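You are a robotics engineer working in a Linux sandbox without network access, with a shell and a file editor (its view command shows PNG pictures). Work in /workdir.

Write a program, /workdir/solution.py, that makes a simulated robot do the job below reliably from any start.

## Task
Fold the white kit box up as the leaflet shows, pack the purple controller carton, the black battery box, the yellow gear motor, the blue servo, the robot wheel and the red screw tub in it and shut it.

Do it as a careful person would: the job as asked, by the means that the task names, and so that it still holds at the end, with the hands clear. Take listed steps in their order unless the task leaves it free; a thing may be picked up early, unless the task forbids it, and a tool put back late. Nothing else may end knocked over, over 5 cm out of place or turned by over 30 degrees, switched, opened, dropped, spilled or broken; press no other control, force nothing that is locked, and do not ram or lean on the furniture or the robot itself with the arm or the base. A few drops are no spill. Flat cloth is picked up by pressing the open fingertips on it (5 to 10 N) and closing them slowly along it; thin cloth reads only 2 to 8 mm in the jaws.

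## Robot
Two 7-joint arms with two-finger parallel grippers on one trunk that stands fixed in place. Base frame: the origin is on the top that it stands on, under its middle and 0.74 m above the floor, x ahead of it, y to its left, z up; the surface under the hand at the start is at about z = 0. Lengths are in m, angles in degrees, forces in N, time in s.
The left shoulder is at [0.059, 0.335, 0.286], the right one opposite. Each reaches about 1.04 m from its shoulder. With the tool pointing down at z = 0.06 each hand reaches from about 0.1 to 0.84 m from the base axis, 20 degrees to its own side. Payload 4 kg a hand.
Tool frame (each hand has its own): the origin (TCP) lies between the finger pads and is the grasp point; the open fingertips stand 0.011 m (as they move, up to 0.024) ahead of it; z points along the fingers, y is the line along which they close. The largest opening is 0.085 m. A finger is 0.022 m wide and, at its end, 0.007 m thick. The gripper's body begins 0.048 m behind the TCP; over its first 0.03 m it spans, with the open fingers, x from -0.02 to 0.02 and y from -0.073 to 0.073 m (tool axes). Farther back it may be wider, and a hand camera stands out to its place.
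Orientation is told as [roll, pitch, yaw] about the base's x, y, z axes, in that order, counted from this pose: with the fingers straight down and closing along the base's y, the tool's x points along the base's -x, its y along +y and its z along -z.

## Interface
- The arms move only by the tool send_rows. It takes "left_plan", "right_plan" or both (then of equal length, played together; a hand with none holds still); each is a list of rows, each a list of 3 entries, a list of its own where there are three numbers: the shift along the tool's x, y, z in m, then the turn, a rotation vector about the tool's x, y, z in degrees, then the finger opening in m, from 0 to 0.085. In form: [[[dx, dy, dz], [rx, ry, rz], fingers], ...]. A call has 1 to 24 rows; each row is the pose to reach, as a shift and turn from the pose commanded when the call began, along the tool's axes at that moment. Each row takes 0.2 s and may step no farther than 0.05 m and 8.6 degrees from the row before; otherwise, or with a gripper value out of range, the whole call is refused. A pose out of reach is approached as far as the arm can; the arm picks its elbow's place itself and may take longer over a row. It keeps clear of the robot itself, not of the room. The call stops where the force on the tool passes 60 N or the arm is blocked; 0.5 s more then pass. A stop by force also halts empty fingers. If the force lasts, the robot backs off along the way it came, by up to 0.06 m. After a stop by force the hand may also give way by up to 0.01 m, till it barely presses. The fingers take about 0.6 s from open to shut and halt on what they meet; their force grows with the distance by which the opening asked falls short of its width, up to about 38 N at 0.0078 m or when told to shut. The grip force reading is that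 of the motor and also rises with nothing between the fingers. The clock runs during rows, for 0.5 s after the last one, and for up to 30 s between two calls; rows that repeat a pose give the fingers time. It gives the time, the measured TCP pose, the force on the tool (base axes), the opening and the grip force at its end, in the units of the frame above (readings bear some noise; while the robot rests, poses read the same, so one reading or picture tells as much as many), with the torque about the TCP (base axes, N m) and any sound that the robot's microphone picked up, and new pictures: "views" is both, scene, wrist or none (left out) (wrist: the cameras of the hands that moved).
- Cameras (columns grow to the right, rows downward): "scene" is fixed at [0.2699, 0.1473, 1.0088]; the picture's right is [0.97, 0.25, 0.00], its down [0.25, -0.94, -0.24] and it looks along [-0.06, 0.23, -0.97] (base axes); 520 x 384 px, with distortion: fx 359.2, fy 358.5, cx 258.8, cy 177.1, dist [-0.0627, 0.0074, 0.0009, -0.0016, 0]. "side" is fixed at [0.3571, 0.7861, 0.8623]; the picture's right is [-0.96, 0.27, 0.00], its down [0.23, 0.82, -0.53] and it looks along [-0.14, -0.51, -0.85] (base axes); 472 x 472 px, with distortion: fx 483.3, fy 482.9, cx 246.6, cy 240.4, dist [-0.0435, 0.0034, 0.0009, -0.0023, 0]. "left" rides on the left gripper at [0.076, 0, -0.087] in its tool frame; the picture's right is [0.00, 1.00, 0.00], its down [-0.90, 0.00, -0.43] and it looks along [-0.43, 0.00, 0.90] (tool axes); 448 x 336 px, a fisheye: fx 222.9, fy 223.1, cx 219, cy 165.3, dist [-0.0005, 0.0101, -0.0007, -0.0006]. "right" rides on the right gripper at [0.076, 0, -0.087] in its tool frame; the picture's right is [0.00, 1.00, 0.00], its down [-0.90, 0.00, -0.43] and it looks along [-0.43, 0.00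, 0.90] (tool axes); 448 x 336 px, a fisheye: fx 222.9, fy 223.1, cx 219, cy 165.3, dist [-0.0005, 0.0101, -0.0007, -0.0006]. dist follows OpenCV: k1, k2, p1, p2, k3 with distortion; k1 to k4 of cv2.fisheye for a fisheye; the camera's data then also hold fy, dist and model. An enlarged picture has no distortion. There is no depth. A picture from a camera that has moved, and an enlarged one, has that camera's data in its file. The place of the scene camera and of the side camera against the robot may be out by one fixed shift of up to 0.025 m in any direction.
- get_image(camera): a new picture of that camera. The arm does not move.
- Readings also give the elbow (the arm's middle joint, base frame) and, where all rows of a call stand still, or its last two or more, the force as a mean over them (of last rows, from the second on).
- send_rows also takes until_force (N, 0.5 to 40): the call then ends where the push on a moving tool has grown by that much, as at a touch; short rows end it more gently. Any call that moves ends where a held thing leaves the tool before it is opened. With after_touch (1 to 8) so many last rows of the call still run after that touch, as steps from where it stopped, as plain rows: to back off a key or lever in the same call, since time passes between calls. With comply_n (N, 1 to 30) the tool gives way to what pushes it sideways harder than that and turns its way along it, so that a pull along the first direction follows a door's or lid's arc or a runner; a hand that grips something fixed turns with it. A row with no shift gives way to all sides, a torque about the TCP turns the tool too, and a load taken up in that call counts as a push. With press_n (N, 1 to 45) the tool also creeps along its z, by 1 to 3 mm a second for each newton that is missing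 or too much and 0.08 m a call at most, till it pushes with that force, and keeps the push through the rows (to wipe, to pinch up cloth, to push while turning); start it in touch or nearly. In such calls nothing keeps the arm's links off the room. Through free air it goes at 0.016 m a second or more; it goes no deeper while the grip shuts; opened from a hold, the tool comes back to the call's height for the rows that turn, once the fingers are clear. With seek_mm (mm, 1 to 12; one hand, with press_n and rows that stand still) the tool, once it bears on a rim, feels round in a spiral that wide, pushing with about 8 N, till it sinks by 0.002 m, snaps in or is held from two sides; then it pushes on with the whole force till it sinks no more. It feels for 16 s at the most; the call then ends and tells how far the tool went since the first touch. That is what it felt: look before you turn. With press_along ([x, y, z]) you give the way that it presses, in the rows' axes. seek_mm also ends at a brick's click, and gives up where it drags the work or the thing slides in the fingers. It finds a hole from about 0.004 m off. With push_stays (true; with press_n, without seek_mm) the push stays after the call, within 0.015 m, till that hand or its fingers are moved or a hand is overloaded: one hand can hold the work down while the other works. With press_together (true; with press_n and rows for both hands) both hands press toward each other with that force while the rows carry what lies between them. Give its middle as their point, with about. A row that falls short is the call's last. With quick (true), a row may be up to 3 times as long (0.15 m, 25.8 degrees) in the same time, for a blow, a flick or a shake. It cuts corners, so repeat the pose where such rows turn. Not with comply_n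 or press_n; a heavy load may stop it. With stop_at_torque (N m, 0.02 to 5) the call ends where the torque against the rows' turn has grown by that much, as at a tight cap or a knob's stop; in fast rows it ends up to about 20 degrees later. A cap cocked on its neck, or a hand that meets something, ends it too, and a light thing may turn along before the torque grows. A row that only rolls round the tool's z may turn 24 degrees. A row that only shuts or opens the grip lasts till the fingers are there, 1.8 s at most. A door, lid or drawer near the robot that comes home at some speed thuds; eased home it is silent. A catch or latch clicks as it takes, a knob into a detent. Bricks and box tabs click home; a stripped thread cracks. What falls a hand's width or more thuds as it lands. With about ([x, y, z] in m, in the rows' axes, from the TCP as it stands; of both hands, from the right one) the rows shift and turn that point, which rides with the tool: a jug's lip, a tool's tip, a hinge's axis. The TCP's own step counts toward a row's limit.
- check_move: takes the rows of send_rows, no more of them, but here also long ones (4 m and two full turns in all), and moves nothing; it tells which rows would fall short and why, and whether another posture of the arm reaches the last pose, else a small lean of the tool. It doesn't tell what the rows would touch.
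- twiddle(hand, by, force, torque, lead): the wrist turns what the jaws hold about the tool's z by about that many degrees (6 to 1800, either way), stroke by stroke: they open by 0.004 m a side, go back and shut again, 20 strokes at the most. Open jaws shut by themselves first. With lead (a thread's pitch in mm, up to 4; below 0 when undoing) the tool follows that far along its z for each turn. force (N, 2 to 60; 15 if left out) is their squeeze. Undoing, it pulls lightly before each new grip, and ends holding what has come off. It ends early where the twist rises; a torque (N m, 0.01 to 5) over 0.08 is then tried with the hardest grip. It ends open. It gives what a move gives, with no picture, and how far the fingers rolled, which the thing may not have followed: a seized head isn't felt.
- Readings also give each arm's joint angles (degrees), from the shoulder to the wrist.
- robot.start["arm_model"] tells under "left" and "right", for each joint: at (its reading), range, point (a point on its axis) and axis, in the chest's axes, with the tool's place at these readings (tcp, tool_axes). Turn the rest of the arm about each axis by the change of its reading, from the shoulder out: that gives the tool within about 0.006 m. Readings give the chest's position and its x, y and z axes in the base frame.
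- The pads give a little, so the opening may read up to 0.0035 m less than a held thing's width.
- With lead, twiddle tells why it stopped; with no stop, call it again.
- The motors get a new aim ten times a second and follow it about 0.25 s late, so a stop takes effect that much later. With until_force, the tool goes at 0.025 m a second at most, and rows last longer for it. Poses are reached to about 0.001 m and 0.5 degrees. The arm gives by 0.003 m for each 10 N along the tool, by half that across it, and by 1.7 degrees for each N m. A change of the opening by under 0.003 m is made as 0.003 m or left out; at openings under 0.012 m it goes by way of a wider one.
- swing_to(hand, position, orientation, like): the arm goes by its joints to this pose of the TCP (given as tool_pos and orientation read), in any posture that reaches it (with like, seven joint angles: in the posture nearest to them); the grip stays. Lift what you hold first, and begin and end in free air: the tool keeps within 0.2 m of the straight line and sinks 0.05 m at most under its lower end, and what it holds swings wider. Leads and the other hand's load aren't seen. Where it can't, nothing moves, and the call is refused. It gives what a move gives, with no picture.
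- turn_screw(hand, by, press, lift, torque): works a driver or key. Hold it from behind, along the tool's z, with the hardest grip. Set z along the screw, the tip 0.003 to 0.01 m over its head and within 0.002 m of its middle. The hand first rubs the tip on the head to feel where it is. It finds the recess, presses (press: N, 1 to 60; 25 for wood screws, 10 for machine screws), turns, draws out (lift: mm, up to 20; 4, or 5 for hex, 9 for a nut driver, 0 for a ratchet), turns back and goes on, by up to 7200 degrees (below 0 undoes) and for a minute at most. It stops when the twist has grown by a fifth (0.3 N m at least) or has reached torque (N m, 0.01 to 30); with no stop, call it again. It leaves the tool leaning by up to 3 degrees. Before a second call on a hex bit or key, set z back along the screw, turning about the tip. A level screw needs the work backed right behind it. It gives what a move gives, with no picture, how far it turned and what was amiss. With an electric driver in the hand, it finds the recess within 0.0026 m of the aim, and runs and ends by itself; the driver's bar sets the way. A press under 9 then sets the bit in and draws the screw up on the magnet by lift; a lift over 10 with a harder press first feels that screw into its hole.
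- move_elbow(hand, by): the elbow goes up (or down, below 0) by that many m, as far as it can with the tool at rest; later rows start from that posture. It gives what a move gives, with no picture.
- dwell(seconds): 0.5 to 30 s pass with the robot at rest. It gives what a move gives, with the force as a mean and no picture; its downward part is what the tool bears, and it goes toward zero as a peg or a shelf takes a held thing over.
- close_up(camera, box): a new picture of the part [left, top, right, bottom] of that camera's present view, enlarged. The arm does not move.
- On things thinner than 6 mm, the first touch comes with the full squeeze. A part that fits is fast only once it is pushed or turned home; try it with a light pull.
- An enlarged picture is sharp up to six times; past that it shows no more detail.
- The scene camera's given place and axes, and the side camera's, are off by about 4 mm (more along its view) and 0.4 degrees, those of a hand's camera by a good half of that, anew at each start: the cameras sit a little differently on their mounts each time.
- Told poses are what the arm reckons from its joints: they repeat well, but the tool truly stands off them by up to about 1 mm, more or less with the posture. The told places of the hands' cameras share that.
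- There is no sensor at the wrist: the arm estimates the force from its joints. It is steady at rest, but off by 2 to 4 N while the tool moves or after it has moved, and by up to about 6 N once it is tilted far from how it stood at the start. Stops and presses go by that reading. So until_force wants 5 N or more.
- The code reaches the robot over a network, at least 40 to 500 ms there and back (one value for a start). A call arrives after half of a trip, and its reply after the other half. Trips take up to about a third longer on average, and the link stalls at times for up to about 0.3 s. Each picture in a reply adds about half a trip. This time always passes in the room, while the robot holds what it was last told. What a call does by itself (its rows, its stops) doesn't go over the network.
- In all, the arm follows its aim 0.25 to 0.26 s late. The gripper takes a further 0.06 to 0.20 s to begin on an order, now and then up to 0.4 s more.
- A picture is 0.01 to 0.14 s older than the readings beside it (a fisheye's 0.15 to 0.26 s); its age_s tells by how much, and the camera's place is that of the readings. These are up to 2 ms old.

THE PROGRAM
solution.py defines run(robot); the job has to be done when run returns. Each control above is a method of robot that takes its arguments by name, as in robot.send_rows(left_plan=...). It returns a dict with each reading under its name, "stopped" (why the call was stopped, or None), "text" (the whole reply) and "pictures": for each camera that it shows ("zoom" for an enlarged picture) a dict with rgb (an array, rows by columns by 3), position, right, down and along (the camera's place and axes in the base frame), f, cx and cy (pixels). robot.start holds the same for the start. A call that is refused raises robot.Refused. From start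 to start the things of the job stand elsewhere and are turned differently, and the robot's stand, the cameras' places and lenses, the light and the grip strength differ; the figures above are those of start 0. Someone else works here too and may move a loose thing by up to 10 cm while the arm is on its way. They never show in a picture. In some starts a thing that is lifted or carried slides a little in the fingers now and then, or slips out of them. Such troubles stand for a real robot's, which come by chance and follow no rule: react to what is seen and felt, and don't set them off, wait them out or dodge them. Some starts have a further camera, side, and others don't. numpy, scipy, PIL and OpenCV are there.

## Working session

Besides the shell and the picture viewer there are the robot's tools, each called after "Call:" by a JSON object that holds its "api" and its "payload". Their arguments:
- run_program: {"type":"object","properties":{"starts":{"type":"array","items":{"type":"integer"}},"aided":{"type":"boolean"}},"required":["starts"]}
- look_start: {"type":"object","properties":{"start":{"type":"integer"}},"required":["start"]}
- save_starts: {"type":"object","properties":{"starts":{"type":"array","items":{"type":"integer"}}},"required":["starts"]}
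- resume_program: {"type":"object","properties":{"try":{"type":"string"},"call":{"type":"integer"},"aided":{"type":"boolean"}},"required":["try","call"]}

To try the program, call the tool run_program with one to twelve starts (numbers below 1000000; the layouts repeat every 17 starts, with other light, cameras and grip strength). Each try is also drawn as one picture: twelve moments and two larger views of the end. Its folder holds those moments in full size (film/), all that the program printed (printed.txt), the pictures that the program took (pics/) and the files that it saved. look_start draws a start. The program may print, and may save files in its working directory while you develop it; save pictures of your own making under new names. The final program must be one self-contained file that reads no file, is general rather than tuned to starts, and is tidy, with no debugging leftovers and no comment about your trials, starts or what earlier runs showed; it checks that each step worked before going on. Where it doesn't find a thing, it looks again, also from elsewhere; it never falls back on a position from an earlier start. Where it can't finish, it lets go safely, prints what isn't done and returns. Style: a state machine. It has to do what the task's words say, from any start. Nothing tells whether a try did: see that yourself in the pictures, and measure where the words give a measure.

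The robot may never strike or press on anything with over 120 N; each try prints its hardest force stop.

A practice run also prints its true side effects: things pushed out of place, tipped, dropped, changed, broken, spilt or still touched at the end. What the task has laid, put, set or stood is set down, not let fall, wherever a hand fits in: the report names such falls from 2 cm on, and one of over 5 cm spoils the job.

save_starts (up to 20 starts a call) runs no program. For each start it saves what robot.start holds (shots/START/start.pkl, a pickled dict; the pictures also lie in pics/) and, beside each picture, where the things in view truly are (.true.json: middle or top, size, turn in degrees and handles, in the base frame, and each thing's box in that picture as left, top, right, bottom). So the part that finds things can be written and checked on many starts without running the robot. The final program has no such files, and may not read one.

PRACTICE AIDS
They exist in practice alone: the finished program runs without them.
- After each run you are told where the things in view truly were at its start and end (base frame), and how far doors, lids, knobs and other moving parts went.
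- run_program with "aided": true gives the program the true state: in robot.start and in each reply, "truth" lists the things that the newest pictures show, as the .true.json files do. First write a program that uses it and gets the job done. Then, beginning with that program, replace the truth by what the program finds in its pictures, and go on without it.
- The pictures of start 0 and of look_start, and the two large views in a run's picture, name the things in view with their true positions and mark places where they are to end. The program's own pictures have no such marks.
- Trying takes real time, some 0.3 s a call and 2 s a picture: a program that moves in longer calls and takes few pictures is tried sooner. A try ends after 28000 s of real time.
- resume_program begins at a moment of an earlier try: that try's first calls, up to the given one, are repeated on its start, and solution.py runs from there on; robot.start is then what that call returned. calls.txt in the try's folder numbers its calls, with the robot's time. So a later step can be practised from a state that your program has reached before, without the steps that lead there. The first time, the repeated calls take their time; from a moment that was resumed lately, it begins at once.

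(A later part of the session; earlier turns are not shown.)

```bash
cd /workdir && cat src/20_planner.py
```

```text
# ---------------------------------------------------------------- arms and their planning

UPPER_ARM, FOREARM, WRIST_TO_TCP = 0.4208, 0.3143, 0.3095
ARM_FOOT = {"left": (0.06, 0.33), "right": (0.06, -0.33)}
SHOULDER_Z = 0.286
JOINT_LIMITS = np.radians([175, 126, 175, 145, 175, 117, 175])
JOINT_GIVE, TOOL_GIVE = vec(1.1, 1.2, 0.75, 0.9, 0, 0, 0) / 1000, 0.00027
FINGER_HALF_WIDTH, FINGER_THICKNESS, WIDEST = 0.011, 0.007, 0.085
FAST, EASY, SLOW, CREEP = 0.04, 0.012, 0.005, 0.003
MAST = Frame((0, 0, 0.115), turn(Y, -15.6))
POLE = [Post(0, 0, 0.047, 0, 0.085), Block(MAST, vec(-0.019, -0.019, 0), vec(0.019, 0.022, 1.0)),
        Block(Frame(), vec(-0.115, -0.035, 0.07), vec(0.055, 0.03, 0.115))]
ARM_BASE = {hand: [Post(x, y, 0.049, 0, 0.2), Post(x, y, 0.068, 0.2, 0.335)] for hand, (x, y) in ARM_FOOT.items()}
STAND = POLE + ARM_BASE["left"] + ARM_BASE["right"]

# The hand and wrist as spheres in the tool's frame: x, y, z, radius.
HAND_BODY = np.array([
    (0, 0, -0.088, 0.036), (0, 0, -0.12, 0.041), (0, 0, -0.155, 0.042), (0, 0, -0.195, 0.042),
    (0, 0, -0.235, 0.043), (0, 0, -0.272, 0.046), (0, 0, -WRIST_TO_TCP, 0.056), (0.082, 0, -0.095, 0.024),
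    (0.062, -0.028, -0.15, 0.023), (0.062, 0.028, -0.15, 0.023), (-0.046, 0, -0.108, 0.024)])
TIPS = 4
UPPER_STEPS, FORE_STEPS = np.linspace(0.25, 1, 6), np.linspace(0.18, 0.84, 5)
LIMB_RADII = np.r_[np.full(5, 0.052), 0.066, np.full(5, 0.048)]
HAND_RADII = np.r_[np.repeat([0.009, 0.011, 0.014, 0.019, 0.017], 2), HAND_BODY[:, 3]]
ARM_RADII = np.r_[HAND_RADII, LIMB_RADII]


def tip_ahead(width):
    """How far the fingertips stand ahead of the TCP at this opening."""
    sine = (width / 2 - 0.0057) / 0.0575
    return 0.011 + 0.0575 * (np.sqrt(1 - sine * sine) - 0.7654)


def hand_spheres(position, axes, width):
    """Centres of the hand's spheres; the first TIPS of them are the fingertips."""
    width = np.asarray(width, float)
    half, tip, opening = width / 2, tip_ahead(width), width / WIDEST
    finger = [(half + 0.002, tip - 0.009), (half + 0.004, tip - 0.024), (half + 0.013, tip - 0.042),
              (half * 0.6 + 0.024, tip - 0.062), (0.049 + 0.007 * opening, -0.064 - 0.02 * opening)]
    local = np.stack([np.stack([0 * y, s * y, z], -1) for y, z in finger for s in (-1, 1)], -2)
    body = np.broadcast_to(HAND_BODY[:, :3], width.shape + (len(HAND_BODY), 3))
    return np.concatenate([local, body], -2) @ np.swapaxes(axes, -1, -2) + position[..., None, :]


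def limb_spheres(shoulder, elbow, wrist):
    upper = shoulder + UPPER_STEPS[:, None] * (elbow - shoulder)[..., None, :]
    fore = elbow[..., None, :] + FORE_STEPS[:, None] * (wrist - elbow)[..., None, :]
    return np.concatenate([upper, fore], -2)


def gap_between(spheres, others, other_radii):
    """The least distance of each arm posture (spheres) from a cloud of other spheres."""
    a, b = spheres.reshape(-1, 3).astype(np.float32), others.reshape(-1, 3).astype(np.float32)
    squares = (a * a).sum(1)[:, None] + (b * b).sum(1) - 2 * a @ b.T
    reach = np.resize(other_radii, len(b)).astype(np.float32)
    nearest = (np.sqrt(np.maximum(squares, 0)) - reach).min(1)
    return (nearest.reshape(spheres.shape[:-1]) - ARM_RADII).min(-1)


def signed_angle(a, b, axis):
    return np.arctan2(dot(np.cross(a, b), axis), dot(a, b))


class Arm:
    """Kinematics of one arm."""

    def __init__(self, hand, start):
        model, chest = start["arm_model"][hand], np.array(start["chest position"])
        self.hand, self.shoulder = hand, vec(*ARM_FOOT[hand], SHOULDER_Z)
        self.zero, self.points = np.radians(model["at"]), np.array(model["point"]) + chest
        self.pivots, self.tcp = unit(np.array(model["axis"])), np.array(model["tcp"]) + chest
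        self.tool = Rotation.from_matrix(np.array(model["tool_axes"]).T).as_matrix()
        twist = -np.sign(self.pivots[0, 2])
        self.signs = vec(twist, 1, twist, 1, twist, 1, twist)

    def forward(self, joints):
        """TCP, tool axes and each joint's point and axis for rows of joint angles."""
        count = len(joints)
        axes, shift, points, pivots = np.tile(np.eye(3), (count, 1, 1)), np.zeros((count, 3)), [], []
        for point, pivot, angles in zip(self.points, self.pivots, (joints - self.zero).T):
            points.append(axes @ point + shift)
            pivots.append(axes @ pivot)
            axes = axes @ Rotation.from_rotvec(angles[:, None] * pivot).as_matrix()
            shift = points[-1] - axes @ point
        return axes @ self.tcp + shift, axes @ self.tool, np.stack(points, 1), np.stack(pivots, 1)

    def give(self, joints):
        """How far the tool yields for each newton (3 by 3) in this posture."""
        tcp, _, points, pivots = (a[0] for a in self.forward(joints[None]))
        levers = np.cross(pivots, tcp - points).T
        return (levers * JOINT_GIVE) @ levers.T + TOOL_GIVE * np.eye(3)

    def spheres(self, joints, width):
        position, axes, points, _ = self.forward(joints)
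        return np.concatenate([hand_spheres(position, axes, np.full(len(joints), width)),
                               limb_spheres(self.shoulder, points[:, 3], points[:, 5])], -2)

    def inverse(self, position, axes, swivel):
        """For ways of poses: near joint angles, the limbs' spheres and the room left in the joints (as a length)."""
        wrist = position - axes[..., 2] * WRIST_TO_TCP
        span = np.linalg.norm(wrist - self.shoulder, axis=-1, keepdims=True)
        line, reach = unit(wrist - self.shoulder), np.clip(span, 0.15, UPPER_ARM + FOREARM - 1e-3)
        side = unit(np.cross(Z, line))
        out = np.cos(swivel)[..., None] * np.cross(line, side) + np.sin(swivel)[..., None] * side
        along = (UPPER_ARM ** 2 - FOREARM ** 2 + reach ** 2) / (2 * reach)
        elbow = self.shoulder + along * line + np.sqrt(np.maximum(UPPER_ARM ** 2 - along ** 2, 0)) * out
        upper, fore, tool = unit(elbow - self.shoulder), unit(wrist - elbow), axes[..., 2]
        pivot4 = unit(np.cross(upper, fore))
        pivot2, pivot6 = unit(np.cross(Z, upper)), unit(np.cross(fore, tool))
        pivot2 = pivot2 * np.where(dot(pivot2, pivot4) < -0.3, -1, 1)[..., None]
        pivot6 = pivot6 * np.where(dot(pivot6, pivot4) < -0.3, -1, 1)[..., None]
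        joints = self.signs * np.stack([
            np.arctan2(pivot2[..., 0], pivot2[..., 1]), signed_angle(Z, upper, pivot2),
            signed_angle(pivot2, pivot4, upper), signed_angle(upper, fore, pivot4),
            signed_angle(pivot4, pivot6, fore), signed_angle(fore, tool, pivot6),
            signed_angle(pivot6, -axes[..., 1], tool)], -1)
        room = ((JOINT_LIMITS - np.abs(joints)) * (0.1, 0.1, 0.1, 0.2, 0.1, 0.15, 0.09)).min(-1)
        room = np.minimum(room, UPPER_ARM + FOREARM - 0.008 - span[..., 0])
        room = np.minimum(room, 0.1 * (joints[..., 5] * np.sign(joints[..., :1, 5]) - 0.2))
        return joints, limb_spheres(self.shoulder, elbow, wrist), room

    def refine(self, joints, position, axes):
        """The joint angles next to these that reach the pose exactly."""
        for _ in range(8):
            tcp, tool, points, pivots = (a[0] for a in self.forward(joints[None]))
            error = np.r_[position - tcp, 0.3 * Rotation.from_matrix(axes @ tool.T).as_rotvec()]
            jacobian = np.r_[np.cross(pivots, tcp - points).T, 0.3 * pivots.T]
            joints = joints + jacobian.T @ np.linalg.solve(jacobian @ jacobian.T + 2e-4 * np.eye(6), error)
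        return joints


class Stroke:
    """A way for the fingertips: rows of x, y, z, opening, pace (m a row) and, where it bears down, the force;
    the tool's axes for all rows or for each."""

    def __init__(self, rows, axes, price=0.0, **note):
        self.rows = np.array([(*row, 0.0)[:6] for row in rows], float)
        self.axes, self.price, self.note = np.broadcast_to(axes, (len(rows), 3, 3)), price, note

    def placed(self, frame):
        return Stroke(np.c_[frame(self.rows[:, :3]), self.rows[:, 3:]], frame.axes @ self.axes, self.price, **self.note)

    @property
    def positions(self):
        return self.rows[:, :3] - tip_ahead(self.rows[:, 3:4]) * self.axes[:, :, 2]

    def poses(self, first=0, last=None):
        return [Pose(p, axes, *row[3:]) for p, axes, row in zip(self.positions, self.axes, self.rows)][first:last]

    def key_rows(self, apart=0.03):
        """The rows that stand for the whole way."""
        marks, keys = np.c_[self.rows[:, :4], 0.1 * self.axes[:, :, 2]], {0, len(self.rows) - 1}
        while True:
            distance = np.linalg.norm(marks[:, None] - marks[sorted(keys)], axis=-1).min(1)
            if distance.max() < apart:
                return sorted(keys)
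            keys.add(int(distance.argmax()))


Pose = collections.namedtuple("Pose", "position axes width pace load", defaults=[FAST, 0.0])


class Options:
    """Strokes of one kind in the frame of the work, stacked for trying them all at once."""

    def __init__(self, strokes):
        keys = strokes[0].key_rows()
        self.strokes = np.array(strokes, object)
        self.positions = np.array([stroke.positions[keys] for stroke in strokes])
        self.axes = np.array([stroke.axes[keys] for stroke in strokes])
        self.prices = np.array([stroke.price for stroke in strokes])
        self.spheres = hand_spheres(self.positions, self.axes, [stroke.rows[keys, 3] for stroke in strokes])
        self.room = (self.spheres[..., TIPS + 2:, 2] - HAND_RADII[TIPS + 2:]).min((1, 2)) + 0.012

    def avoiding(self, obstacles, keys=slice(None), allowance=0.016, weight=1):
        """Take obstacles into account that keep their place in the frame of the work."""
        gap = clearance(obstacles, self.spheres[:, keys], HAND_RADII)
        self.room = np.minimum(self.room, weight * gap.min(1) + allowance)
        return self

    def thinned(self, count):
        """A few of the options that differ most from each other."""
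        good = np.flatnonzero(self.room > LEAST_ROOM)
        marks = self.spheres[good, -1][:, [0, 16, 17]].reshape(len(good), 9)
        chosen, distance = [], 1.0 - self.prices[good]
        while len(chosen) < min(count, len(good)):
            chosen.append(np.argmax(distance - 4 * self.prices[good]))
            distance = np.minimum(distance, np.linalg.norm(marks - marks[chosen[-1]], axis=1))
        few, index = copy.copy(self), good[chosen]
        for name in ("strokes", "positions", "axes", "prices", "spheres", "room"):
            setattr(few, name, getattr(self, name)[index])
        return few

    def carried(self, frames):
        """The options in the base frame, with their last pose taken along through frames and lifted off there."""
        moving = copy.copy(self)
        parts = [(frames[0], slice(None))] + [(frame, slice(-1, None)) for frame in frames[1:]] + [(frames[-1], slice(1))]
        moving.positions = np.concatenate([frame(self.positions[:, part]) for frame, part in parts], 1)
        moving.axes = np.concatenate([frame.axes @ self.axes[:, part] for frame, part in parts], 1)
        moving.spheres = np.concatenate([frame(self.spheres[:, part]) for frame, part in parts], 1)
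        return moving


ENOUGH_ROOM, SWING_ROOM, LEAST_ROOM, HIGHEST_HAND = 0.03, 0.022, 0.008, 0.82
SWIVELS = np.radians([0, -18, 18, -38, 38])

# A stroke (in the frame of the work) as one arm can follow it.
Choice = collections.namedtuple("Choice", "hand stroke joints spheres room price")


def merit(room, price):
    return np.minimum(room, ENOUGH_ROOM) - price


class Survey:
    """The choices that one arm has, the best first."""

    def __init__(self, hand, *columns):
        self.hand, self.columns = hand, columns
        self.strokes, self.joints, self.spheres, self.room, self.price = columns

    def __len__(self):
        return len(self.room)

    def __getitem__(self, i):
        return Choice(self.hand, *(column[i] for column in self.columns))

    def only(self, index):
        return Survey(self.hand, *(column[index] for column in self.columns))

    def spread(self, most, apart):
        """The first choices that differ clearly in fingertip, wrist, camera or elbow."""
        marks = self.spheres[:, -1, [0, 16, 17, len(HAND_RADII) + 5]] * np.array([1, 1, 0.6, 0.5])[:, None]
        marks = np.concatenate([marks, self.spheres[:, 1, [0, 16]]], 1)
        free, chosen = np.ones(len(marks), bool), []
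        while free.any() and len(chosen) < most:
            chosen.append(np.argmax(free))
            free &= np.linalg.norm(marks - marks[chosen[-1]], axis=-1).max(-1) > apart
        return self.only(chosen)

    def partner(self, other):
        """The choice that goes best with one of the other arm, and the merit of the two."""
        gap = gap_between(self.spheres, other.spheres, ARM_RADII).min(1) - 0.008
        merits = merit(np.minimum(np.minimum(self.room, other.room), gap), self.price + other.price)
        return merits.max(), self[merits.argmax()]


class Planner:
    """Chooses hands, leans and elbows that keep clear of the room and of each other."""

    def __init__(self, start):
        self.arms = {hand: Arm(hand, start) for hand in HANDS}
        self.things, self.shunned = {}, {hand: [] for hand in HANDS}
        self.random = np.random.default_rng(0)

    def without(self, *names):
        """The same planner, blind to things that are to be touched."""
        other = copy.copy(self)
        other.things = {name: thing for name, thing in self.things.items() if name not in names}
        return other

    @property
    def room(self):
        return list(self.things.values())

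    def survey(self, hand, options, frame, joints_now=None):
        """All that one arm can do of the options."""
        index = np.flatnonzero(options.room > LEAST_ROOM)
        hands = frame(options.spheres[index])
        room = np.minimum(options.room[index], clearance(self.room + STAND, hands, HAND_RADII).min(1, initial=1))
        keep = room > LEAST_ROOM
        count = len(SWIVELS)
        index, hands, room = (np.repeat(a[keep], count, 0) for a in (index, hands, room))
        swivel = np.tile(SWIVELS, len(index) // count)
        joints, limbs, slack = self.arms[hand].inverse(
            frame(options.positions[index]), frame.axes @ options.axes[index], swivel[:, None])
        jumps = np.abs(np.diff(joints, axis=1)).max((1, 2), initial=0)
        room = np.minimum(room, np.minimum(slack.min(1, initial=1), 0.1 * (1.1 - jumps)))
        keep = room > LEAST_ROOM
        index, hands, room, swivel, joints, limbs = (a[keep] for a in (index, hands, room, swivel, joints, limbs))
        room = np.minimum(room, clearance(self.room + POLE + ARM_BASE[OTHER[hand]], limbs, LIMB_RADII).min(1, initial=1))
        price = options.prices[index] + 0.004 * np.abs(swivel)
        if joints_now is not None:
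            price = price + 0.002 * np.abs(joints[:, 0] - joints_now[hand]).max(-1, initial=0)
            for posture in self.shunned[hand]:
                price = price + 0.01 * np.exp(-np.sum((joints[:, 0] - posture) ** 2, -1) / 0.6)
        order = np.argsort(-merit(room, price))
        survey = Survey(hand, options.strokes[index], joints, np.concatenate([hands, limbs], -2), room, price)
        return survey.only(order[room[order] > LEAST_ROOM])

    def alone(self, options, frame, joints_now=None, hands=HANDS):
        """The best way for a single hand, or None."""
        surveys = [self.survey(hand, options, frame, joints_now) for hand in hands]
        return max((survey[0] for survey in surveys if survey), key=lambda c: merit(c.room, c.price), default=None)

    def together(self, work, hold, frame, joints_now=None, tries=8):
        """The best working and holding hand for a step: (merit, worker, holder), or None."""
        best = None
        for hand in HANDS:
            workers = self.survey(hand, work, frame, joints_now)
            if not workers:
                continue
            holders = self.survey(OTHER[hand], hold, frame, joints_now)
            if not holders:
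                continue
            workers, holders = (survey.spread(25 * tries, 0.02) for survey in (workers, holders))
            for worker in workers.spread(tries, 0.07):
                if best and merit(worker.room, worker.price) < best[0]:
                    break
                holder = holders.partner(worker)[1]
                value, worker = workers.partner(holder)
                if value + worker.price + holder.price > LEAST_ROOM and (not best or value > best[0]):
                    best = (value, worker, holder)
        return best

    def gaps(self, hand, joints, width, obstacles, other):
        """How much room an arm has in each of some postures."""
        spheres = self.arms[hand].spheres(joints, width)
        gripper, upper_arm = spheres[:, :len(HAND_RADII)], spheres[:, len(HAND_RADII):len(HAND_RADII) + 4]
        own = np.linalg.norm(gripper[:, :, None] - upper_arm[:, None], axis=-1) - HAND_RADII[:, None] - LIMB_RADII[0]
        return np.minimum.reduce([
            clearance(self.room + POLE + ARM_BASE[OTHER[hand]] + obstacles, spheres, ARM_RADII),
            gap_between(spheres, other, ARM_RADII) - 0.008, clearance(ARM_BASE[hand], gripper, HAND_RADII), own.min((1, 2)),
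            (spheres[..., 2] - ARM_RADII).min(-1) - 0.02, HIGHEST_HAND - gripper[..., 2].max(-1)])

    def rests(self, hand, joints_now, obstacles, keep_off):
        """Raised postures that are out of the way: the handiest, then those that are farther off."""
        now = joints_now[hand]
        joints = np.radians([(j1, j2, 0, j4, 0, min(180 - j2 - j4, 100), 0) for j1 in range(-160, 161, 16)
                             for j2, j4 in ((-35, 120), (-15, 100), (5, 85), (20, 70))]) + now * np.eye(7)[6]
        gap = self.gaps(hand, joints, WIDEST, obstacles, keep_off)
        apart = gap_between(self.arms[hand].spheres(joints, WIDEST), keep_off, ARM_RADII)
        costs = np.abs(joints - now).max(1) - 6 * np.minimum(gap, 0.08) + 99 * (gap < 0.035)
        picks = dict.fromkeys(np.argmin(costs - 10 * np.minimum(apart, wanted)) for wanted in (0.1, 0.2, 0.35))
        return [joints[i] for i in picks if gap[i] >= 0.035]


class Router:
    """Finds an arm's way between two postures, while the other arm stands still."""

    def __init__(self, planner, hand, start, goal, *scene):
        self.arm, self.random, self.ends = planner.arms[hand], planner.random, np.array([start, goal])
        self.gaps = lambda joints: planner.gaps(hand, joints, *scene)
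        self.end_gaps = self.gaps(self.ends)

    def towards(self, a, b):
        """The last free posture on the straight way from a to b."""
        way = np.linspace(a, b, int(np.abs(b - a).sum() / 0.06) + 3)
        off_ends = np.abs(way[:, None] - self.ends).max(-1)
        blocked = self.gaps(way) < np.minimum((self.end_gaps - 0.003 + 0.04 * off_ends).min(1), SWING_ROOM)
        return way[max(blocked.argmax() - 2, 0)] if blocked.any() else b

    def grow(self, rounds):
        """Grow a tree of postures from each end till the two meet; each posture is kept with its way from the root."""
        trees = [[[end]] for end in self.ends]
        for count in range(rounds):
            aim = self.ends[count // 2 % 2] + self.random.uniform(0, 1) * (self.ends.mean(0) - self.ends[count // 2 % 2])
            aim = aim + self.random.normal(0, 0.4 + min(count / 150, 0.8), 7) - 0.15 * vec(0, 1, 0, 1, 0, 0, 0)
            aim, ways = np.clip(aim, 0.12 - JOINT_LIMITS, JOINT_LIMITS - 0.12), []
            aim[3] = max(aim[3], 0.3)
            for tree in trees[::(-1) ** count]:
                way = tree[np.argmin(np.linalg.norm([way[-1] for way in tree] - aim, axis=1))]
                reached = self.towards(way[-1], aim)
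                ways.append(way + [reached])
                if np.abs(reached - way[-1]).max() > 0.08:
                    tree.append(ways[-1])
                met, aim = reached is aim, reached
            if met:
                return (ways[0] + ways[1][-2::-1])[::(-1) ** count]
        return None

    def shortened(self, way):
        for _ in range(40):
            marks = np.r_[0, np.cumsum(np.linalg.norm(np.diff(way, axis=0), axis=1) + 1e-9)]
            cuts = np.sort(np.clip(self.random.uniform(-0.3, 1.3, 2), 0, 1)) * marks[-1]
            a, b = np.array([np.interp(cuts, marks, angles) for angles in np.transpose(way)]).T
            kept = [p for p, mark in zip(way, marks) if mark < cuts[0]] + [a, b] + [p for p, mark in zip(way, marks) if mark > cuts[1]]
            if len(kept) <= len(way) and self.towards(a, b) is b:
                way = kept
        return way

    def legs(self, a, b):
        """A straight way in parts over which the tool neither strays nor sinks much."""
        tips = self.arm.forward(np.linspace(a, b, 9))[0]
        stray = np.linalg.norm(tips - np.linspace(tips[0], tips[-1], 9), axis=1).max()
        if stray < 0.15 and min(tips[0, 2], tips[-1, 2]) - tips[:, 2].min() < 0.03:
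            return [b]
        return self.legs(a, (a + b) / 2) + self.legs((a + b) / 2, b)

    def route(self, rounds):
        """Postures to swing through, or None."""
        way = list(self.ends)
        if self.end_gaps[1] < 0:
            return None
        if self.towards(*way) is not way[1]:
            way = self.grow(rounds)
            way = way and self.shortened(way)
        return way and [posture for a, b in zip(way, way[1:]) for posture in self.legs(a, b)]
```

```bash
cd /workdir && cat src/30_strokes.py src/33_steps.py
```

```text
# ---------------------------------------------------------------- strokes, in the box's frame

HOVER = 0.10
EDGE_BITE = 0.005
STEADYING_FORCE, HOLDING_FORCE, SEATING_FORCE = 15, 24, 38
CURLED_OVER = 75
LID_PRESS, PROP = 0.062, vec(0.0752, 0.039)
FURTHEST = {"side": 182, "wing": 182, "flap": 132}


def tool_axes(along, x_axis):
    """Tool axes with the fingers pointing along one way and the camera's side as near as may be to another."""
    along = unit(np.asarray(along, float))
    x_axis = unit(x_axis - along * (x_axis @ along))
    return np.c_[x_axis, np.cross(along, x_axis), along]


def corner_drop(axes):
    """How far the lowest corner of the shut fingertips lies under their middle."""
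    return FINGER_HALF_WIDTH * abs(axes[2, 0]) + FINGER_THICKNESS * abs(axes[2, 1])


def lean_price(degrees, free=45.0):
    return 0.012 * (degrees / free) ** 2


def leaning_tools(leans, bearings=8, rolls=4):
    """Tool axes that lean from the upright by these angles, to all sides and with several rolls."""
    for lean in leans:
        for bearing in np.arange(bearings if lean else 1) * 360 / bearings:
            count = rolls if lean else 2 * rolls
            for roll in np.arange(count) * 360 / count:
                yield lean, turn(Z, bearing) @ turn(X, lean) @ turn(Z, roll) @ TOOL_DOWN


def pressing_rows(touch, axes, force):
    return [(*(touch + unit(Z - axes[:, 2]) * HOVER), 0, FAST), (*(touch + 0.008 * Z), 0, FAST), (*touch, 0, SLOW),
            (*touch, 0, 0.008, force)]


def flat_press(x, y, axes):
    return pressing_rows(vec(x, y, CARD + corner_drop(axes)), axes, HOLDING_FORCE)


def wall_press(x, axes):
    """The middle of the fingers' ends bears on the top of the front wall."""
    slopes = np.abs(axes[:2, 2] / axes[2, 2])
    return pressing_rows(vec(x, -0.0725, HEIGHT + slopes @ (0.007, 0.003)), axes, STEADYING_FORCE)


def holds(spots, obstacles):
    """Ways to press the card down at one of these spots (x, y, price)."""
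    return Options([Stroke(flat_press(x, y, axes), axes, price + lean_price(lean, 80))
                    for lean, axes in leaning_tools((0, 15, 30, 45)) for x, y, price in spots]).avoiding(obstacles)


def swept_blocks(folds, changes):
    """The standing panels before, during and after a fold."""
    blocks = standing_blocks(Frame(), folds)
    for change in changes:
        moving = [name for name in PANELS if carried_by(name, change)]
        blocks += standing_blocks(Frame(), {**folds, **change}, but=set(PANELS) - set(moving), lowest=0)
    return blocks


def edge_strokes(hinge, way, spots, leans=(0, -12, 12, -24, 24, -35, 35)):
    """The shut fingers' narrow side leads along a way (outward, up, pace) across a crease."""
    strokes = []
    for (along, price), lean, facing in itertools.product(spots, leans, (1, -1)):
        axes = turn(X, lean) @ tool_axes(-Z, facing * X)
        rows = [(out + FINGER_HALF_WIDTH, along, up + corner_drop(axes), 0, pace) for out, up, pace in way]
        strokes.append(Stroke(rows, axes, price + lean_price(lean)).placed(hinge))
    return Options(strokes)


def peel_way(length, pivot):
    """Bear on a flat panel's edge, take it up along its arc and let it spring back."""
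    clear, radius = pivot + length + 0.009, length - EDGE_BITE
    arc = [(pivot + out, up, 0.007) for out, up in (polar(radius, angle) for angle in (8, 16, 30, 45, 60))]
    return [(clear, HOVER, FAST), (clear, 0.01, FAST), (clear, -0.002, SLOW), (pivot + radius, -0.0015, SLOW),
            *arc, (clear, arc[-1][1] - 0.006, EASY), (clear, 0.01, FAST)]


def flatten_strokes(name, folds):
    """Take a flat panel up and lay it over, so that it springs back to nearly upright."""
    panel, furthest = PANELS[name], FURTHEST[name.split()[-1]]
    way, radius = peel_way(panel.length, 0), panel.length - 0.014
    way.append((panel.length - 0.002, 0.003, EASY))
    for angle in np.linspace(30, furthest, 9):
        out, up = polar(radius, angle)
        way.append((out, up + 2 * CARD * max(angle - 90, 0) / 90, 0.007))
    way += way[-1:] * 4 + [(way[-1][0], 0.06, EASY), (way[-1][0], HOVER, FAST)]
    reach = {"wing": 0.02, "side": 0.03, "flap": 0.055}[name.split()[-1]]
    spots = [(along, 0.05 * abs(along)) for along in np.linspace(-reach, reach, 5)]
    moving = [other for other in PANELS if carried_by(other, [name])]
    flat = {**folds, **{other: 172 if other == name else -85 for other in moving}}
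    return edge_strokes(panel.hinge, way, spots).avoiding(standing_blocks(Frame(), flat, but=[name]))


def curl_strokes(folds):
    """Take the inner wall up and push it on till the front wall stands and the inner wall lies over the box."""
    wall, inner = PANELS["front wall"], PANELS["inner wall"]
    way = peel_way(inner.length + 0.002, wall.length + 0.0028)
    way += [(0.11, 0.002, EASY), (0.105, 0.007, SLOW), (0.098, 0.02, SLOW), (0.085, 0.028, SLOW), (0.07, 0.033, SLOW),
            (0.05, 0.045, SLOW), (0.025, 0.062, SLOW), (-0.007, 0.068, SLOW), (-0.028, 0.06, SLOW), (-0.02, 0.125, EASY)]
    spots = [(along, 0.05 * abs(along)) for along in (0, -0.022, 0.022)]
    moving = [other for other in PANELS if carried_by(other, ["front wall"])]
    return edge_strokes(wall.hinge, way, spots).avoiding(standing_blocks(Frame(), folds, but=moving))


def ear_strokes(side, end, folds):
    """The outer finger takes an ear round its crease, the inner one takes over and shuts it against the side.

    The push is low and rising, or the ear's tip would dig into the card under it."""
    out, ahead = (-X if side == "left" else X), (-Y if end == "front" else Y)
    corner = out * (HALF_X - CARD / 2) + ahead * 0.0722
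    way = [(-0.012, 0.024, HOVER, 0.067, FAST), (-0.012, 0.024, 0.016, 0.067, 0.025), (-0.05, 0.028, 0.017, 0.06, EASY),
           (-0.072, 0.031, 0.022, 0.06, SLOW), (-0.08, 0.022, 0.026, 0.05, SLOW), (-0.078, -0.004, 0.03, 0.04, SLOW),
           (-0.05, -0.004, 0.03, 0.012, 0.008), (-0.042, 0.005, 0.031, 0.012, SLOW), (-0.038, 0.005, 0.031, 0.066, EASY),
           (-0.036, -0.033, 0.028, 0.064, 0.007), (-0.024, -0.033, 0.026, 0.03, 0.007), (-0.012, -0.033, 0.026, 0.016, CREEP),
           (-0.004, -0.033, 0.026, 0.004, CREEP), (-0.004, -0.033, 0.026, 0.004, CREEP),
           (-0.045, -0.033, 0.026, 0.044, 0.008), (-0.045, -0.033, HOVER, 0.044, 0.02)]
    strokes = []
    for lean, tilt, facing in itertools.product((0, -12, 15, 28, 40), (0, -10, 10), (1, -1)):
        axes = tool_axes(-Z - ahead * np.tan(np.radians(lean)) - out * np.tan(np.radians(tilt)), facing * ahead)
        back = FINGER_HALF_WIDTH + max(0.0, -0.026 * np.tan(np.radians(lean)))
        rows = [(*(corner + out * (pad + width / 2) + ahead * (lead + back) + Z * up), width, pace)
                for pad, lead, up, width, pace in way]
        strokes.append(Stroke(rows, axes, lean_price(lean, 60 if lean > 0 else 25) + lean_price(tilt, 18), pause=len(rows) - 2))
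    moving = [name for name in PANELS if name in (f"{side} side", f"{side} {end} ear")]
    return Options(strokes).avoiding(standing_blocks(Frame(), folds, but=moving))


def lock_strokes(folds):
    """One finger rolls the inner wall over the ears and the jaws shut it against the front wall.

    The way is that of the inner finger's pad: outward, up, the opening, the tool's slant and the pace."""
    if folds.get("wall top", 0) + folds.get("inner wall", 0) < CURLED_OVER:
        way = [(0.075, 0.13, 0.014, 0, FAST), (0.075, 0.075, 0.014, 0, FAST), (0.03, 0.08, 0.03, 0, SLOW),
               (0.0, 0.08, 0.06, 0, SLOW), (-0.025, 0.075, 0.075, 0, SLOW), (-0.038, 0.056, 0.075, 0, SLOW),
               (-0.038, 0.04, 0.075, 0, SLOW)]
    else:
        way = [(-0.03, 0.13, 0.084, 14, FAST), (-0.03, 0.056, 0.084, 14, EASY), (-0.08, 0.064, 0.084, 14, SLOW),
               (-0.036, 0.058, 0.04, 14, SLOW), (-0.038, 0.04, 0.042, 0, SLOW)]
    way += [(-0.034, 0.022, 0.05, 0, SLOW), (-0.022, 0.016, 0.026, 0, SLOW), (-0.013, 0.015, 0.014, 0, CREEP),
            *[(-0.0045, 0.015, 0.005, 0, CREEP)] * 3, *[(-0.0125, 0.015, 0.02, 0, SLOW)] * 2, (-0.0125, HOVER, 0.02, 0, 0.02)]
    strokes = []
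    for along, lean, facing in itertools.product((0, -0.03, 0.03, -0.06, 0.06), (0, -12, 12, -24, 24, -35, 35), (1, -1)):
        upright = turn(X, lean) @ tool_axes(-Z, facing * Y)
        rows = [(*(vec(pad, along, up + corner_drop(upright)) + turn(Y, slant) @ X * width / 2), width, pace)
                for pad, up, width, slant, pace in way]
        stroke = Stroke(rows, [turn(Y, slant) @ upright for *_, slant, _ in way], lean_price(lean, 55) + 0.03 * abs(along),
                        pause=len(way) - 3)
        strokes.append(stroke.placed(PANELS["front wall"].hinge))
    moving = [other for other in PANELS if carried_by(other, ["front wall"]) or "front ear" in other]
    return Options(strokes).avoiding(standing_blocks(Frame(), folds, but=moving))


def seating_holds(obstacles):
    """Hold the floor down, then press on the top of the front wall, which sends the tabs home."""
    strokes = []
    for end, lean, slant, roll in itertools.product((1, -1), (0, 15, 30, 42), (0, -14, 14), range(0, 360, 90)):
        rolled = turn(Z, roll) @ TOOL_DOWN
        top = vec(end * 0.08, -0.072, 0.0546 + corner_drop(turn(Y, lean) @ rolled))
        seating = [(*(top + 0.04 * Z), 0, 0.025), (*(top + 0.006 * Z), 0, EASY), (*top, 0, SLOW, 15),
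                   *[(*top, 0, SLOW, SEATING_FORCE)] * 3, (*top, 0, SLOW, 12), (*(top + 0.06 * Z), 0, 0.02)]
        for x, y, aside, back in ((0.015, 0.045, 22, 0), (0.0, 0.05, 10, 22), (0.04, 0.035, 15, 0)):
            low, high = (turn(Y, end * a) @ turn(X, b) @ rolled for a, b in ((min(lean, aside), slant - back), (lean, slant)))
            rows = flat_press(end * x, y, low)
            strokes.append(Stroke(rows + rows[1::-1] + seating, [low] * 6 + [high] * len(seating),
                                  lean_price(lean, 80) + lean_price(slant, 35)))
    return Options(strokes).avoiding(obstacles, keys=slice(2))


def wall_grips(folds):
    """Ways to take hold of a standing wall."""
    walls = [(name, along) for name in SIDES if folds.get(name, 0) > 60 for along in (0, -0.04, 0.04)]
    walls += [("front wall", along) for along in (0, -0.06, 0.06) if folds.get("inner wall", 0) > 80]
    strokes = []
    for (name, along), lean, facing in itertools.product(walls, (0, -18, 18, -36, 36), (1, -1)):
        out = -0.0024 if name == "front wall" else 0.0
        rows = [(out, along, HOVER, 0.036, FAST), (out, along, 0.026, 0.036, EASY), (out, along, 0.026, 0, SLOW)]
        strokes.append(Stroke(rows, turn(X, lean) @ tool_axes(-Z, facing * Y), lean_price(lean, 70) + 0.05 * abs(along),
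                              wall=name).placed(PANELS[name].hinge))
    held = {name for name, _ in walls} | {"inner wall", "wall top"}
    return Options(strokes).avoiding(standing_blocks(Frame(), folds, but=held)) if strokes else None


def on_lid(back_wall, lid, along, above=0.0):
    """The place (y, z) of a point on the lid's outer face, so far from its crease."""
    frame = panel_frames(Frame(), {"back wall": back_wall, "lid": lid})["lid"]
    return frame(PANELS["lid"].crease + vec(0, along, -CARD / 2 - above))[1:]


def raise_strokes():
    """Pinch the tuck flap and take the lid up by it; the tool turns less than the lid, the flap's crease does the rest."""
    flap, strokes = PANELS["tuck flap"], []
    way = [(0, 0, 88, 0.09, 0.06, FAST), (0, 0, 88, 0.014, 0.06, EASY), (0, 0, 88, 0.014, 0.01, SLOW), (0, 0, 88, 0.014, 0, SLOW)]
    way += [(88 * share, 0, 88 - 46 * share, 0.014, 0, 0.012) for share in np.linspace(0, 1, 7)]
    way += [(88, 0, 42, 0.014, 0, 0.012), (66, 0, 52, 0.014, 0, 0.012), (44, 0, 60, 0.014, 0, 0.012), (44, 0, 60, 0.014, 0.06, SLOW), (44, 0, 60, 0.075, 0.06, EASY)]
    frames = [panel_frames(Frame(), {"back wall": back_wall, "lid": lid, "tuck flap": tuck})["tuck flap"]
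              for back_wall, lid, tuck, *_ in way]
    for along, lean, facing in itertools.product((0, -0.035, 0.035), (0, -15, 15, -30, 30), (1, -1)):
        grip = turn(Z, lean) @ tool_axes(-Y, facing * X)
        sunk = FINGER_HALF_WIDTH * abs(grip[1, 0])
        rows = [(*frame(flap.crease + vec(along, out + sunk, 0)), width, pace)
                for frame, (*_, out, width, pace) in zip(frames, way)]
        strokes.append(Stroke(rows, [frame.axes @ grip for frame in frames], lean_price(lean) + 0.05 * abs(along)))
    return Options(strokes)


def wall_holds(folds):
    """Ways to keep the packed box from sliding and tipping while its lid comes up."""
    lid = standing_blocks(Frame(), {**folds, "back wall": 90, "lid": 10},
                          but=[name for name in PANELS if not carried_by(name, ["lid"])])
    return Options([Stroke(wall_press(x, axes), axes, lean_price(lean, 60) + 0.03 * abs(x))
                    for lean, axes in leaning_tools((0, 20, 38)) for x in (0, -0.06, 0.06)]).avoiding(lid)


def shut_strokes(folds):
    """The shut fingers lay the lid over from behind. Then they part: the front one presses the lid down and the rear
    one props the back wall, which would fall back as the tuck flap is pushed in.

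    The way is that of the front fingertip: its place, the opening, the tool's slant and the pace."""
    back_wall, lid, behind = folds["back wall"], folds.get("lid", 0), vec(*polar(FINGER_THICKNESS, -30))
    if back_wall + lid < 50:
        rest, grasp = np.clip(back_wall + 0.7 * lid, 11, 26), behind + (0.004, 0)
        way = [(on_lid(*angles, PANELS["lid"].length) - polar(0.023, 90 - slant) + grasp, 0, slant, 0.008)
               for *angles, slant in ((rest - 1, 0, 38), (rest + 12, 0, 38), (42, 1, 35), (54, 3, 30))]
        way += [(on_lid(*place) + behind, 0, slant, 0.008)
                for *place, slant in ((70, 7, 0.124, 30), (86, 10, 0.12, 30), (90, 20, 0.095, 35), (90, 33, 0.07, 36))]
        way = [(way[0][0] + (0.036, 0.085), 0, 15, FAST), (way[0][0] + (0.024, 0), 0, 38, 0.015)] + way
    else:
        near = on_lid(back_wall, lid, 0.068, 0.015) + behind
        way = [(near + (0.06, 0.06), 0, 45, FAST), (near, 0, 45, 0.015)]
    way += [(on_lid(90, 42, LID_PRESS, 0.0015), width, 36, 0.008) for width in (0, 0.083, 0.083)]
    turns = [len(way)]
    way.append((on_lid(90, 54, LID_PRESS), 0.083, 36, 0.002))
    for lid, pace in ((65, 0.002), (65, SLOW), (82, 0.0015), (91.5, CREEP), (91.5, SLOW)):
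        span = PROP - on_lid(90, lid, LID_PRESS)
        way.append((PROP - span, np.linalg.norm(span), np.degrees(np.arctan2(-span[1], span[0])), pace))
    turns.append(len(way) - 3)
    way += [(way[-1][0] + (0.004, 0.02), 0.08, 13, SLOW), ((0.07, 0.16), 0.08, 20, 0.015), ((0.14, 0.22), 0.08, 20, 0.025)]
    strokes = []
    for lean, facing in itertools.product((0, -12, 12, -24, 24, -35, 35), (1, -1)):
        upright = turn(Y, lean) @ tool_axes(-Z, facing * X)
        aside, drop = -FINGER_HALF_WIDTH * np.sign(lean) * np.cos(np.radians(lean)), corner_drop(upright)
        rows = [(aside, *(place + vec(*polar(width / 2, -slant)) + polar(drop, 90 - slant)), width, pace)
                for place, width, slant, pace in way]
        axes = [turn(X, -slant) @ upright for _, _, slant, _ in way]
        strokes.append(Stroke(rows, axes, lean_price(lean, 55), pause=turns[0], propped=turns[1]))
    return Options(strokes)


def tuck_strokes():
    """Steady the box while the lid is laid over; then the fingers' narrow side pushes the tuck flap's edge in and
    guides it down behind the front wall. The way is that of the fingertips' rear edge: y, z and the pace."""
    way = [(-0.125, 0.098, 0.015), (-0.104, 0.09, EASY), (-0.088, 0.074, CREEP), (-0.076, 0.064, CREEP),
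           (-0.058, 0.063, CREEP), (-0.0605, 0.063, CREEP), (-0.08, 0.066, CREEP), (-0.125, 0.15, 0.02)]
    strokes = []
    for slant, lean, facing in itertools.product((10, 19), (0, -12, 12, -24, 24, -35, 35), (1, -1)):
        upright = turn(Y, lean) @ tool_axes(-Z, facing * Y)
        holding, pushing = turn(X, 33) @ upright, turn(X, slant) @ upright
        middle = vec(0, *polar(-FINGER_HALF_WIDTH, slant)) + Z * (corner_drop(upright) + 0.0002 * (slant - 10))
        press = wall_press(0, holding)
        rows = press + [press[1][:4] + (SLOW,)] + [(*(middle + (0, y, z)), 0, pace) for y, z, pace in way]
        strokes.append(Stroke(rows, [holding] * 5 + [pushing] * len(way), lean_price(lean, 55) + lean_price(slant, 40)))
    return Options(strokes)


CAMERA_ON_TOOL, CLEAREST_SIGHT = vec(0.076, 0, -0.087), turn(Y, 8)


def viewpoints(target, distance, width, earlier, blockers):
    """Poses from which the hand's camera sees a place, past spheres that might hide it and unlike earlier ones."""
    strokes = []
    for lean, sight in leaning_tools((0, 20, 40), 8, 6):
        axes, camera = sight @ CLEAREST_SIGHT, target - distance * sight[:, 2]
        line = np.linspace(camera, target, 8)
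        gap = (np.linalg.norm(line[:, None] - blockers[:, :3], axis=-1) - blockers[:, 3]).min()
        price = 0.004 * lean / 40 + 0.15 * max(0.09 - gap, 0)
        price += sum(0.02 * np.exp(-np.sum((axes - other) ** 2) / 2.5) for other in earlier)
        strokes.append(Stroke([(*(camera + axes @ (Z * tip_ahead(width) - CAMERA_ON_TOOL)), width, FAST)], axes, price))
    return Options(strokes)


# ---------------------------------------------------------------- the things to pack

Kind = collections.namedtuple("Kind", "length width height round slot")
KINDS = {
    "purple controller carton": Kind(0.054, 0.034, 0.018, False, (0.048, -0.025)),
    "black battery box": Kind(0.052, 0.028, 0.017, False, (-0.048, 0.03)),
    "yellow gear motor": Kind(0.072, 0.022, 0.020, False, (0.003, -0.022)),
    "blue servo": Kind(0.042, 0.034, 0.016, False, (0.052, 0.034)),
    "robot wheel": Kind(0.042, 0.042, 0.018, True, (-0.046, -0.027)),
    "red screw tub": Kind(0.037, 0.037, 0.019, True, (0.0, 0.04)),
}
GRIP_LEANS = (0, -15, 15, -30, 30)
TRAY_FLOOR = 0.004


def item_strokes(kind, leans, turns, rows, price=0.0):
    """Ways down to a thing that lies along x: rows of height, opening and pace."""
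    strokes = []
    for lean, yaw in itertools.product(leans, turns):
        axes = turn(Z, yaw) @ turn(Y, lean) @ TOOL_DOWN
        tip = axes[:, 2] * (1, 1, 0) * 0.007 + Z * (0.003 + corner_drop(axes))
        strokes.append(Stroke([(*(tip + Z * up), width, pace) for up, width, pace in rows], axes,
                              price + lean_price(lean), lean=lean, yaw=yaw))
    return strokes


def pick_strokes(kind, leans, by_its_ends):
    turns, strokes = range(90 * by_its_ends, 360, 30 if kind.round else 180), []
    span = kind.length if by_its_ends else kind.width
    for wide, price in ((min(span + 0.024, WIDEST), 0.0), (span + 0.011, 0.008)):
        rows = [(HOVER, wide, FAST), (0.035, wide, FAST), (0, wide, EASY), (0, span - 0.004, SLOW)]
        strokes += item_strokes(kind, leans, turns, rows, price)
    return Options([stroke.placed(Frame(Z * TRAY_FLOOR)) for stroke in strokes])


def slot_of(kind):
    return Frame((*kind.slot, CARD), turn(Z, 90))


def place_strokes(kind, leans, slot):
    wide = kind.width + 0.008
    rows = [(HOVER, 0, FAST), (0.07, 0, 0.02), (0, 0, 0.02), (0, wide, FAST), (HOVER, wide, 0.02)]
    return Options([stroke.placed(slot) for stroke in item_strokes(kind, leans, (0, 180), rows)])


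def stowing_strokes(kind, leans, folds):
    return place_strokes(kind, leans, slot_of(kind)).avoiding(standing_blocks(Frame(), folds), allowance=0.022, weight=3)




# ---------------------------------------------------------------- the steps of the job

def spots_on(name, xs, ys, price=0.0):
    middle = PANELS[name].outline.mean(0)
    return [(x, y, price + 0.02 * np.hypot(x - middle[0], y - middle[1])) for x in xs for y in ys]


FLOOR_SPOTS = spots_on("floor", (-0.075, -0.03, 0.03, 0.075), (-0.05, 0, 0.05))
BACK_SPOTS = spots_on("back wall", (-0.06, 0, 0.06), (0.105,), 0.004)
LID_SPOTS = spots_on("lid", (-0.075, -0.03, 0.03, 0.075), (0.15, 0.2, 0.25))

SIDES = ("left side", "right side")
EARS = ("left front ear", "right front ear", "left back ear", "right back ear")
LID_FLAPS = ("left wing", "right wing", "tuck flap")
STAGES = (SIDES, EARS, ("front wall",), ("inner wall",), LID_FLAPS, ("back wall",), tuple(KINDS), ("lid",))
LOCKED = dict.fromkeys(("wall top", "inner wall", "left front ear", "right front ear"), 90)


def outcomes(step):
    """The creases as a step may leave them; the last is how it should."""
    if step in SIDES:
        ears = [step[:-4] + end for end in ("front ear", "back ear")]
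        return [{step: angle, **dict.fromkeys(ears, -38 * (angle > 50))} for angle in (0, 25, 45, 60, 73, 100, 86)]
    if step in ("front wall", "inner wall"):
        angles = {"front wall": ((0, 0, 0), (2, 12, 15), (15, 25, 10), (60, 35, 15), (45, 28, 10)),
                  "inner wall": ((45, 28, 10), (48, 45, 45), (65, 55, 60), (90, 85, 95))}[step]
        return [dict(zip(("front wall", "wall top", "inner wall"), three)) for three in angles]
    if step == "lid":
        angles = ((22, 0, 60), (42, 15, 60), (45, 42, 60), (66, 48, 60), (84, 52, 58), (85, 68, 62), (88, 80, 75), (89, 91, 88))
        return [dict(zip(("back wall", "lid", "tuck flap"), three)) for three in angles]
    angles = {"ear": (-40, -20, 0, 25, 50, 115, 88), "wing": (0, 25, 50, 70, 105, 90), "flap": (0, 25, 40, 85, 65),
              "wall": (0, 35, 48, 22)}.get(step.split()[-1])
    return [{step: angle} for angle in angles] if angles else [{}]


def made(step, folds):
    """Whether the creases show that a step has worked."""
    if step == "inner wall":
        return folds["front wall"] > 78 and folds["wall top"] + folds["inner wall"] > 150
    if step == "lid":
        return folds["back wall"] > 80 and folds["back wall"] + folds["lid"] > 168
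    return folds[step] > {"front wall": 30, "back wall": 12, "tuck flap": 48}.get(step, 62 if step in EARS else 79)


class Step:
    """What a step asks for: the options of the working and the holding hand, and the room that the card sweeps."""

    def __init__(self, name, folds):
        self.name, words = name, name.split()
        if name in KINDS:
            changes = [{"floor": 0}]
            self.work, self.hold = stowing_strokes(KINDS[name], GRIP_LEANS, folds), None
        elif name in EARS:
            changes = [{name: angle} for angle in (-45, 0, 45, 90, 135, 175)]
            self.work = ear_strokes(*words[:2], folds)
            self.hold = holds(FLOOR_SPOTS + BACK_SPOTS, swept_blocks(folds, changes))
        elif name == "front wall":
            changes = [{"front wall": angle, "wall top": 50, "inner wall": 20} for angle in (0, 45, 90)]
            self.work, self.hold = curl_strokes(folds), holds(FLOOR_SPOTS, swept_blocks(folds, changes))
        elif name == "inner wall":
            changes = [{"front wall": 90, "wall top": angle, "inner wall": angle} for angle in (20, 45, 65, 90)]
            self.work, self.hold = lock_strokes(folds), seating_holds(swept_blocks(folds, changes))
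        elif name == "back wall":
            changes = [{"floor": 0, "back wall": angle, "lid": 5} for angle in (0, 30, 50, 70, 90)]
            self.work, self.hold = raise_strokes(), wall_holds(folds)
        elif name == "lid":
            changes = [{"floor": 0, "back wall": angle, "lid": 5} for angle in (12, 30, 50, 70, 90)]
            self.work, self.hold = shut_strokes(folds), tuck_strokes()
        else:
            changes = [{name: angle} for angle in (20, 55, 90, 135, 172)]
            if name in SIDES:
                changes += [outcomes(name)[-1], {name: 165, words[0] + " front ear": -80, words[0] + " back ear": -80}]
            self.work = flatten_strokes(name, folds)
            self.hold = holds(FLOOR_SPOTS if name in SIDES else LID_SPOTS, swept_blocks(folds, changes))
        self.sweep = np.concatenate([rim_points(Frame(), {**folds, **change}, moved_by=change) for change in changes])
        self.backing = PANELS[name if name in SIDES + LID_FLAPS + ("front wall",) else "floor"].outline
        self.rough = self.work.thinned(16), self.hold and self.hold.thinned(110)
```

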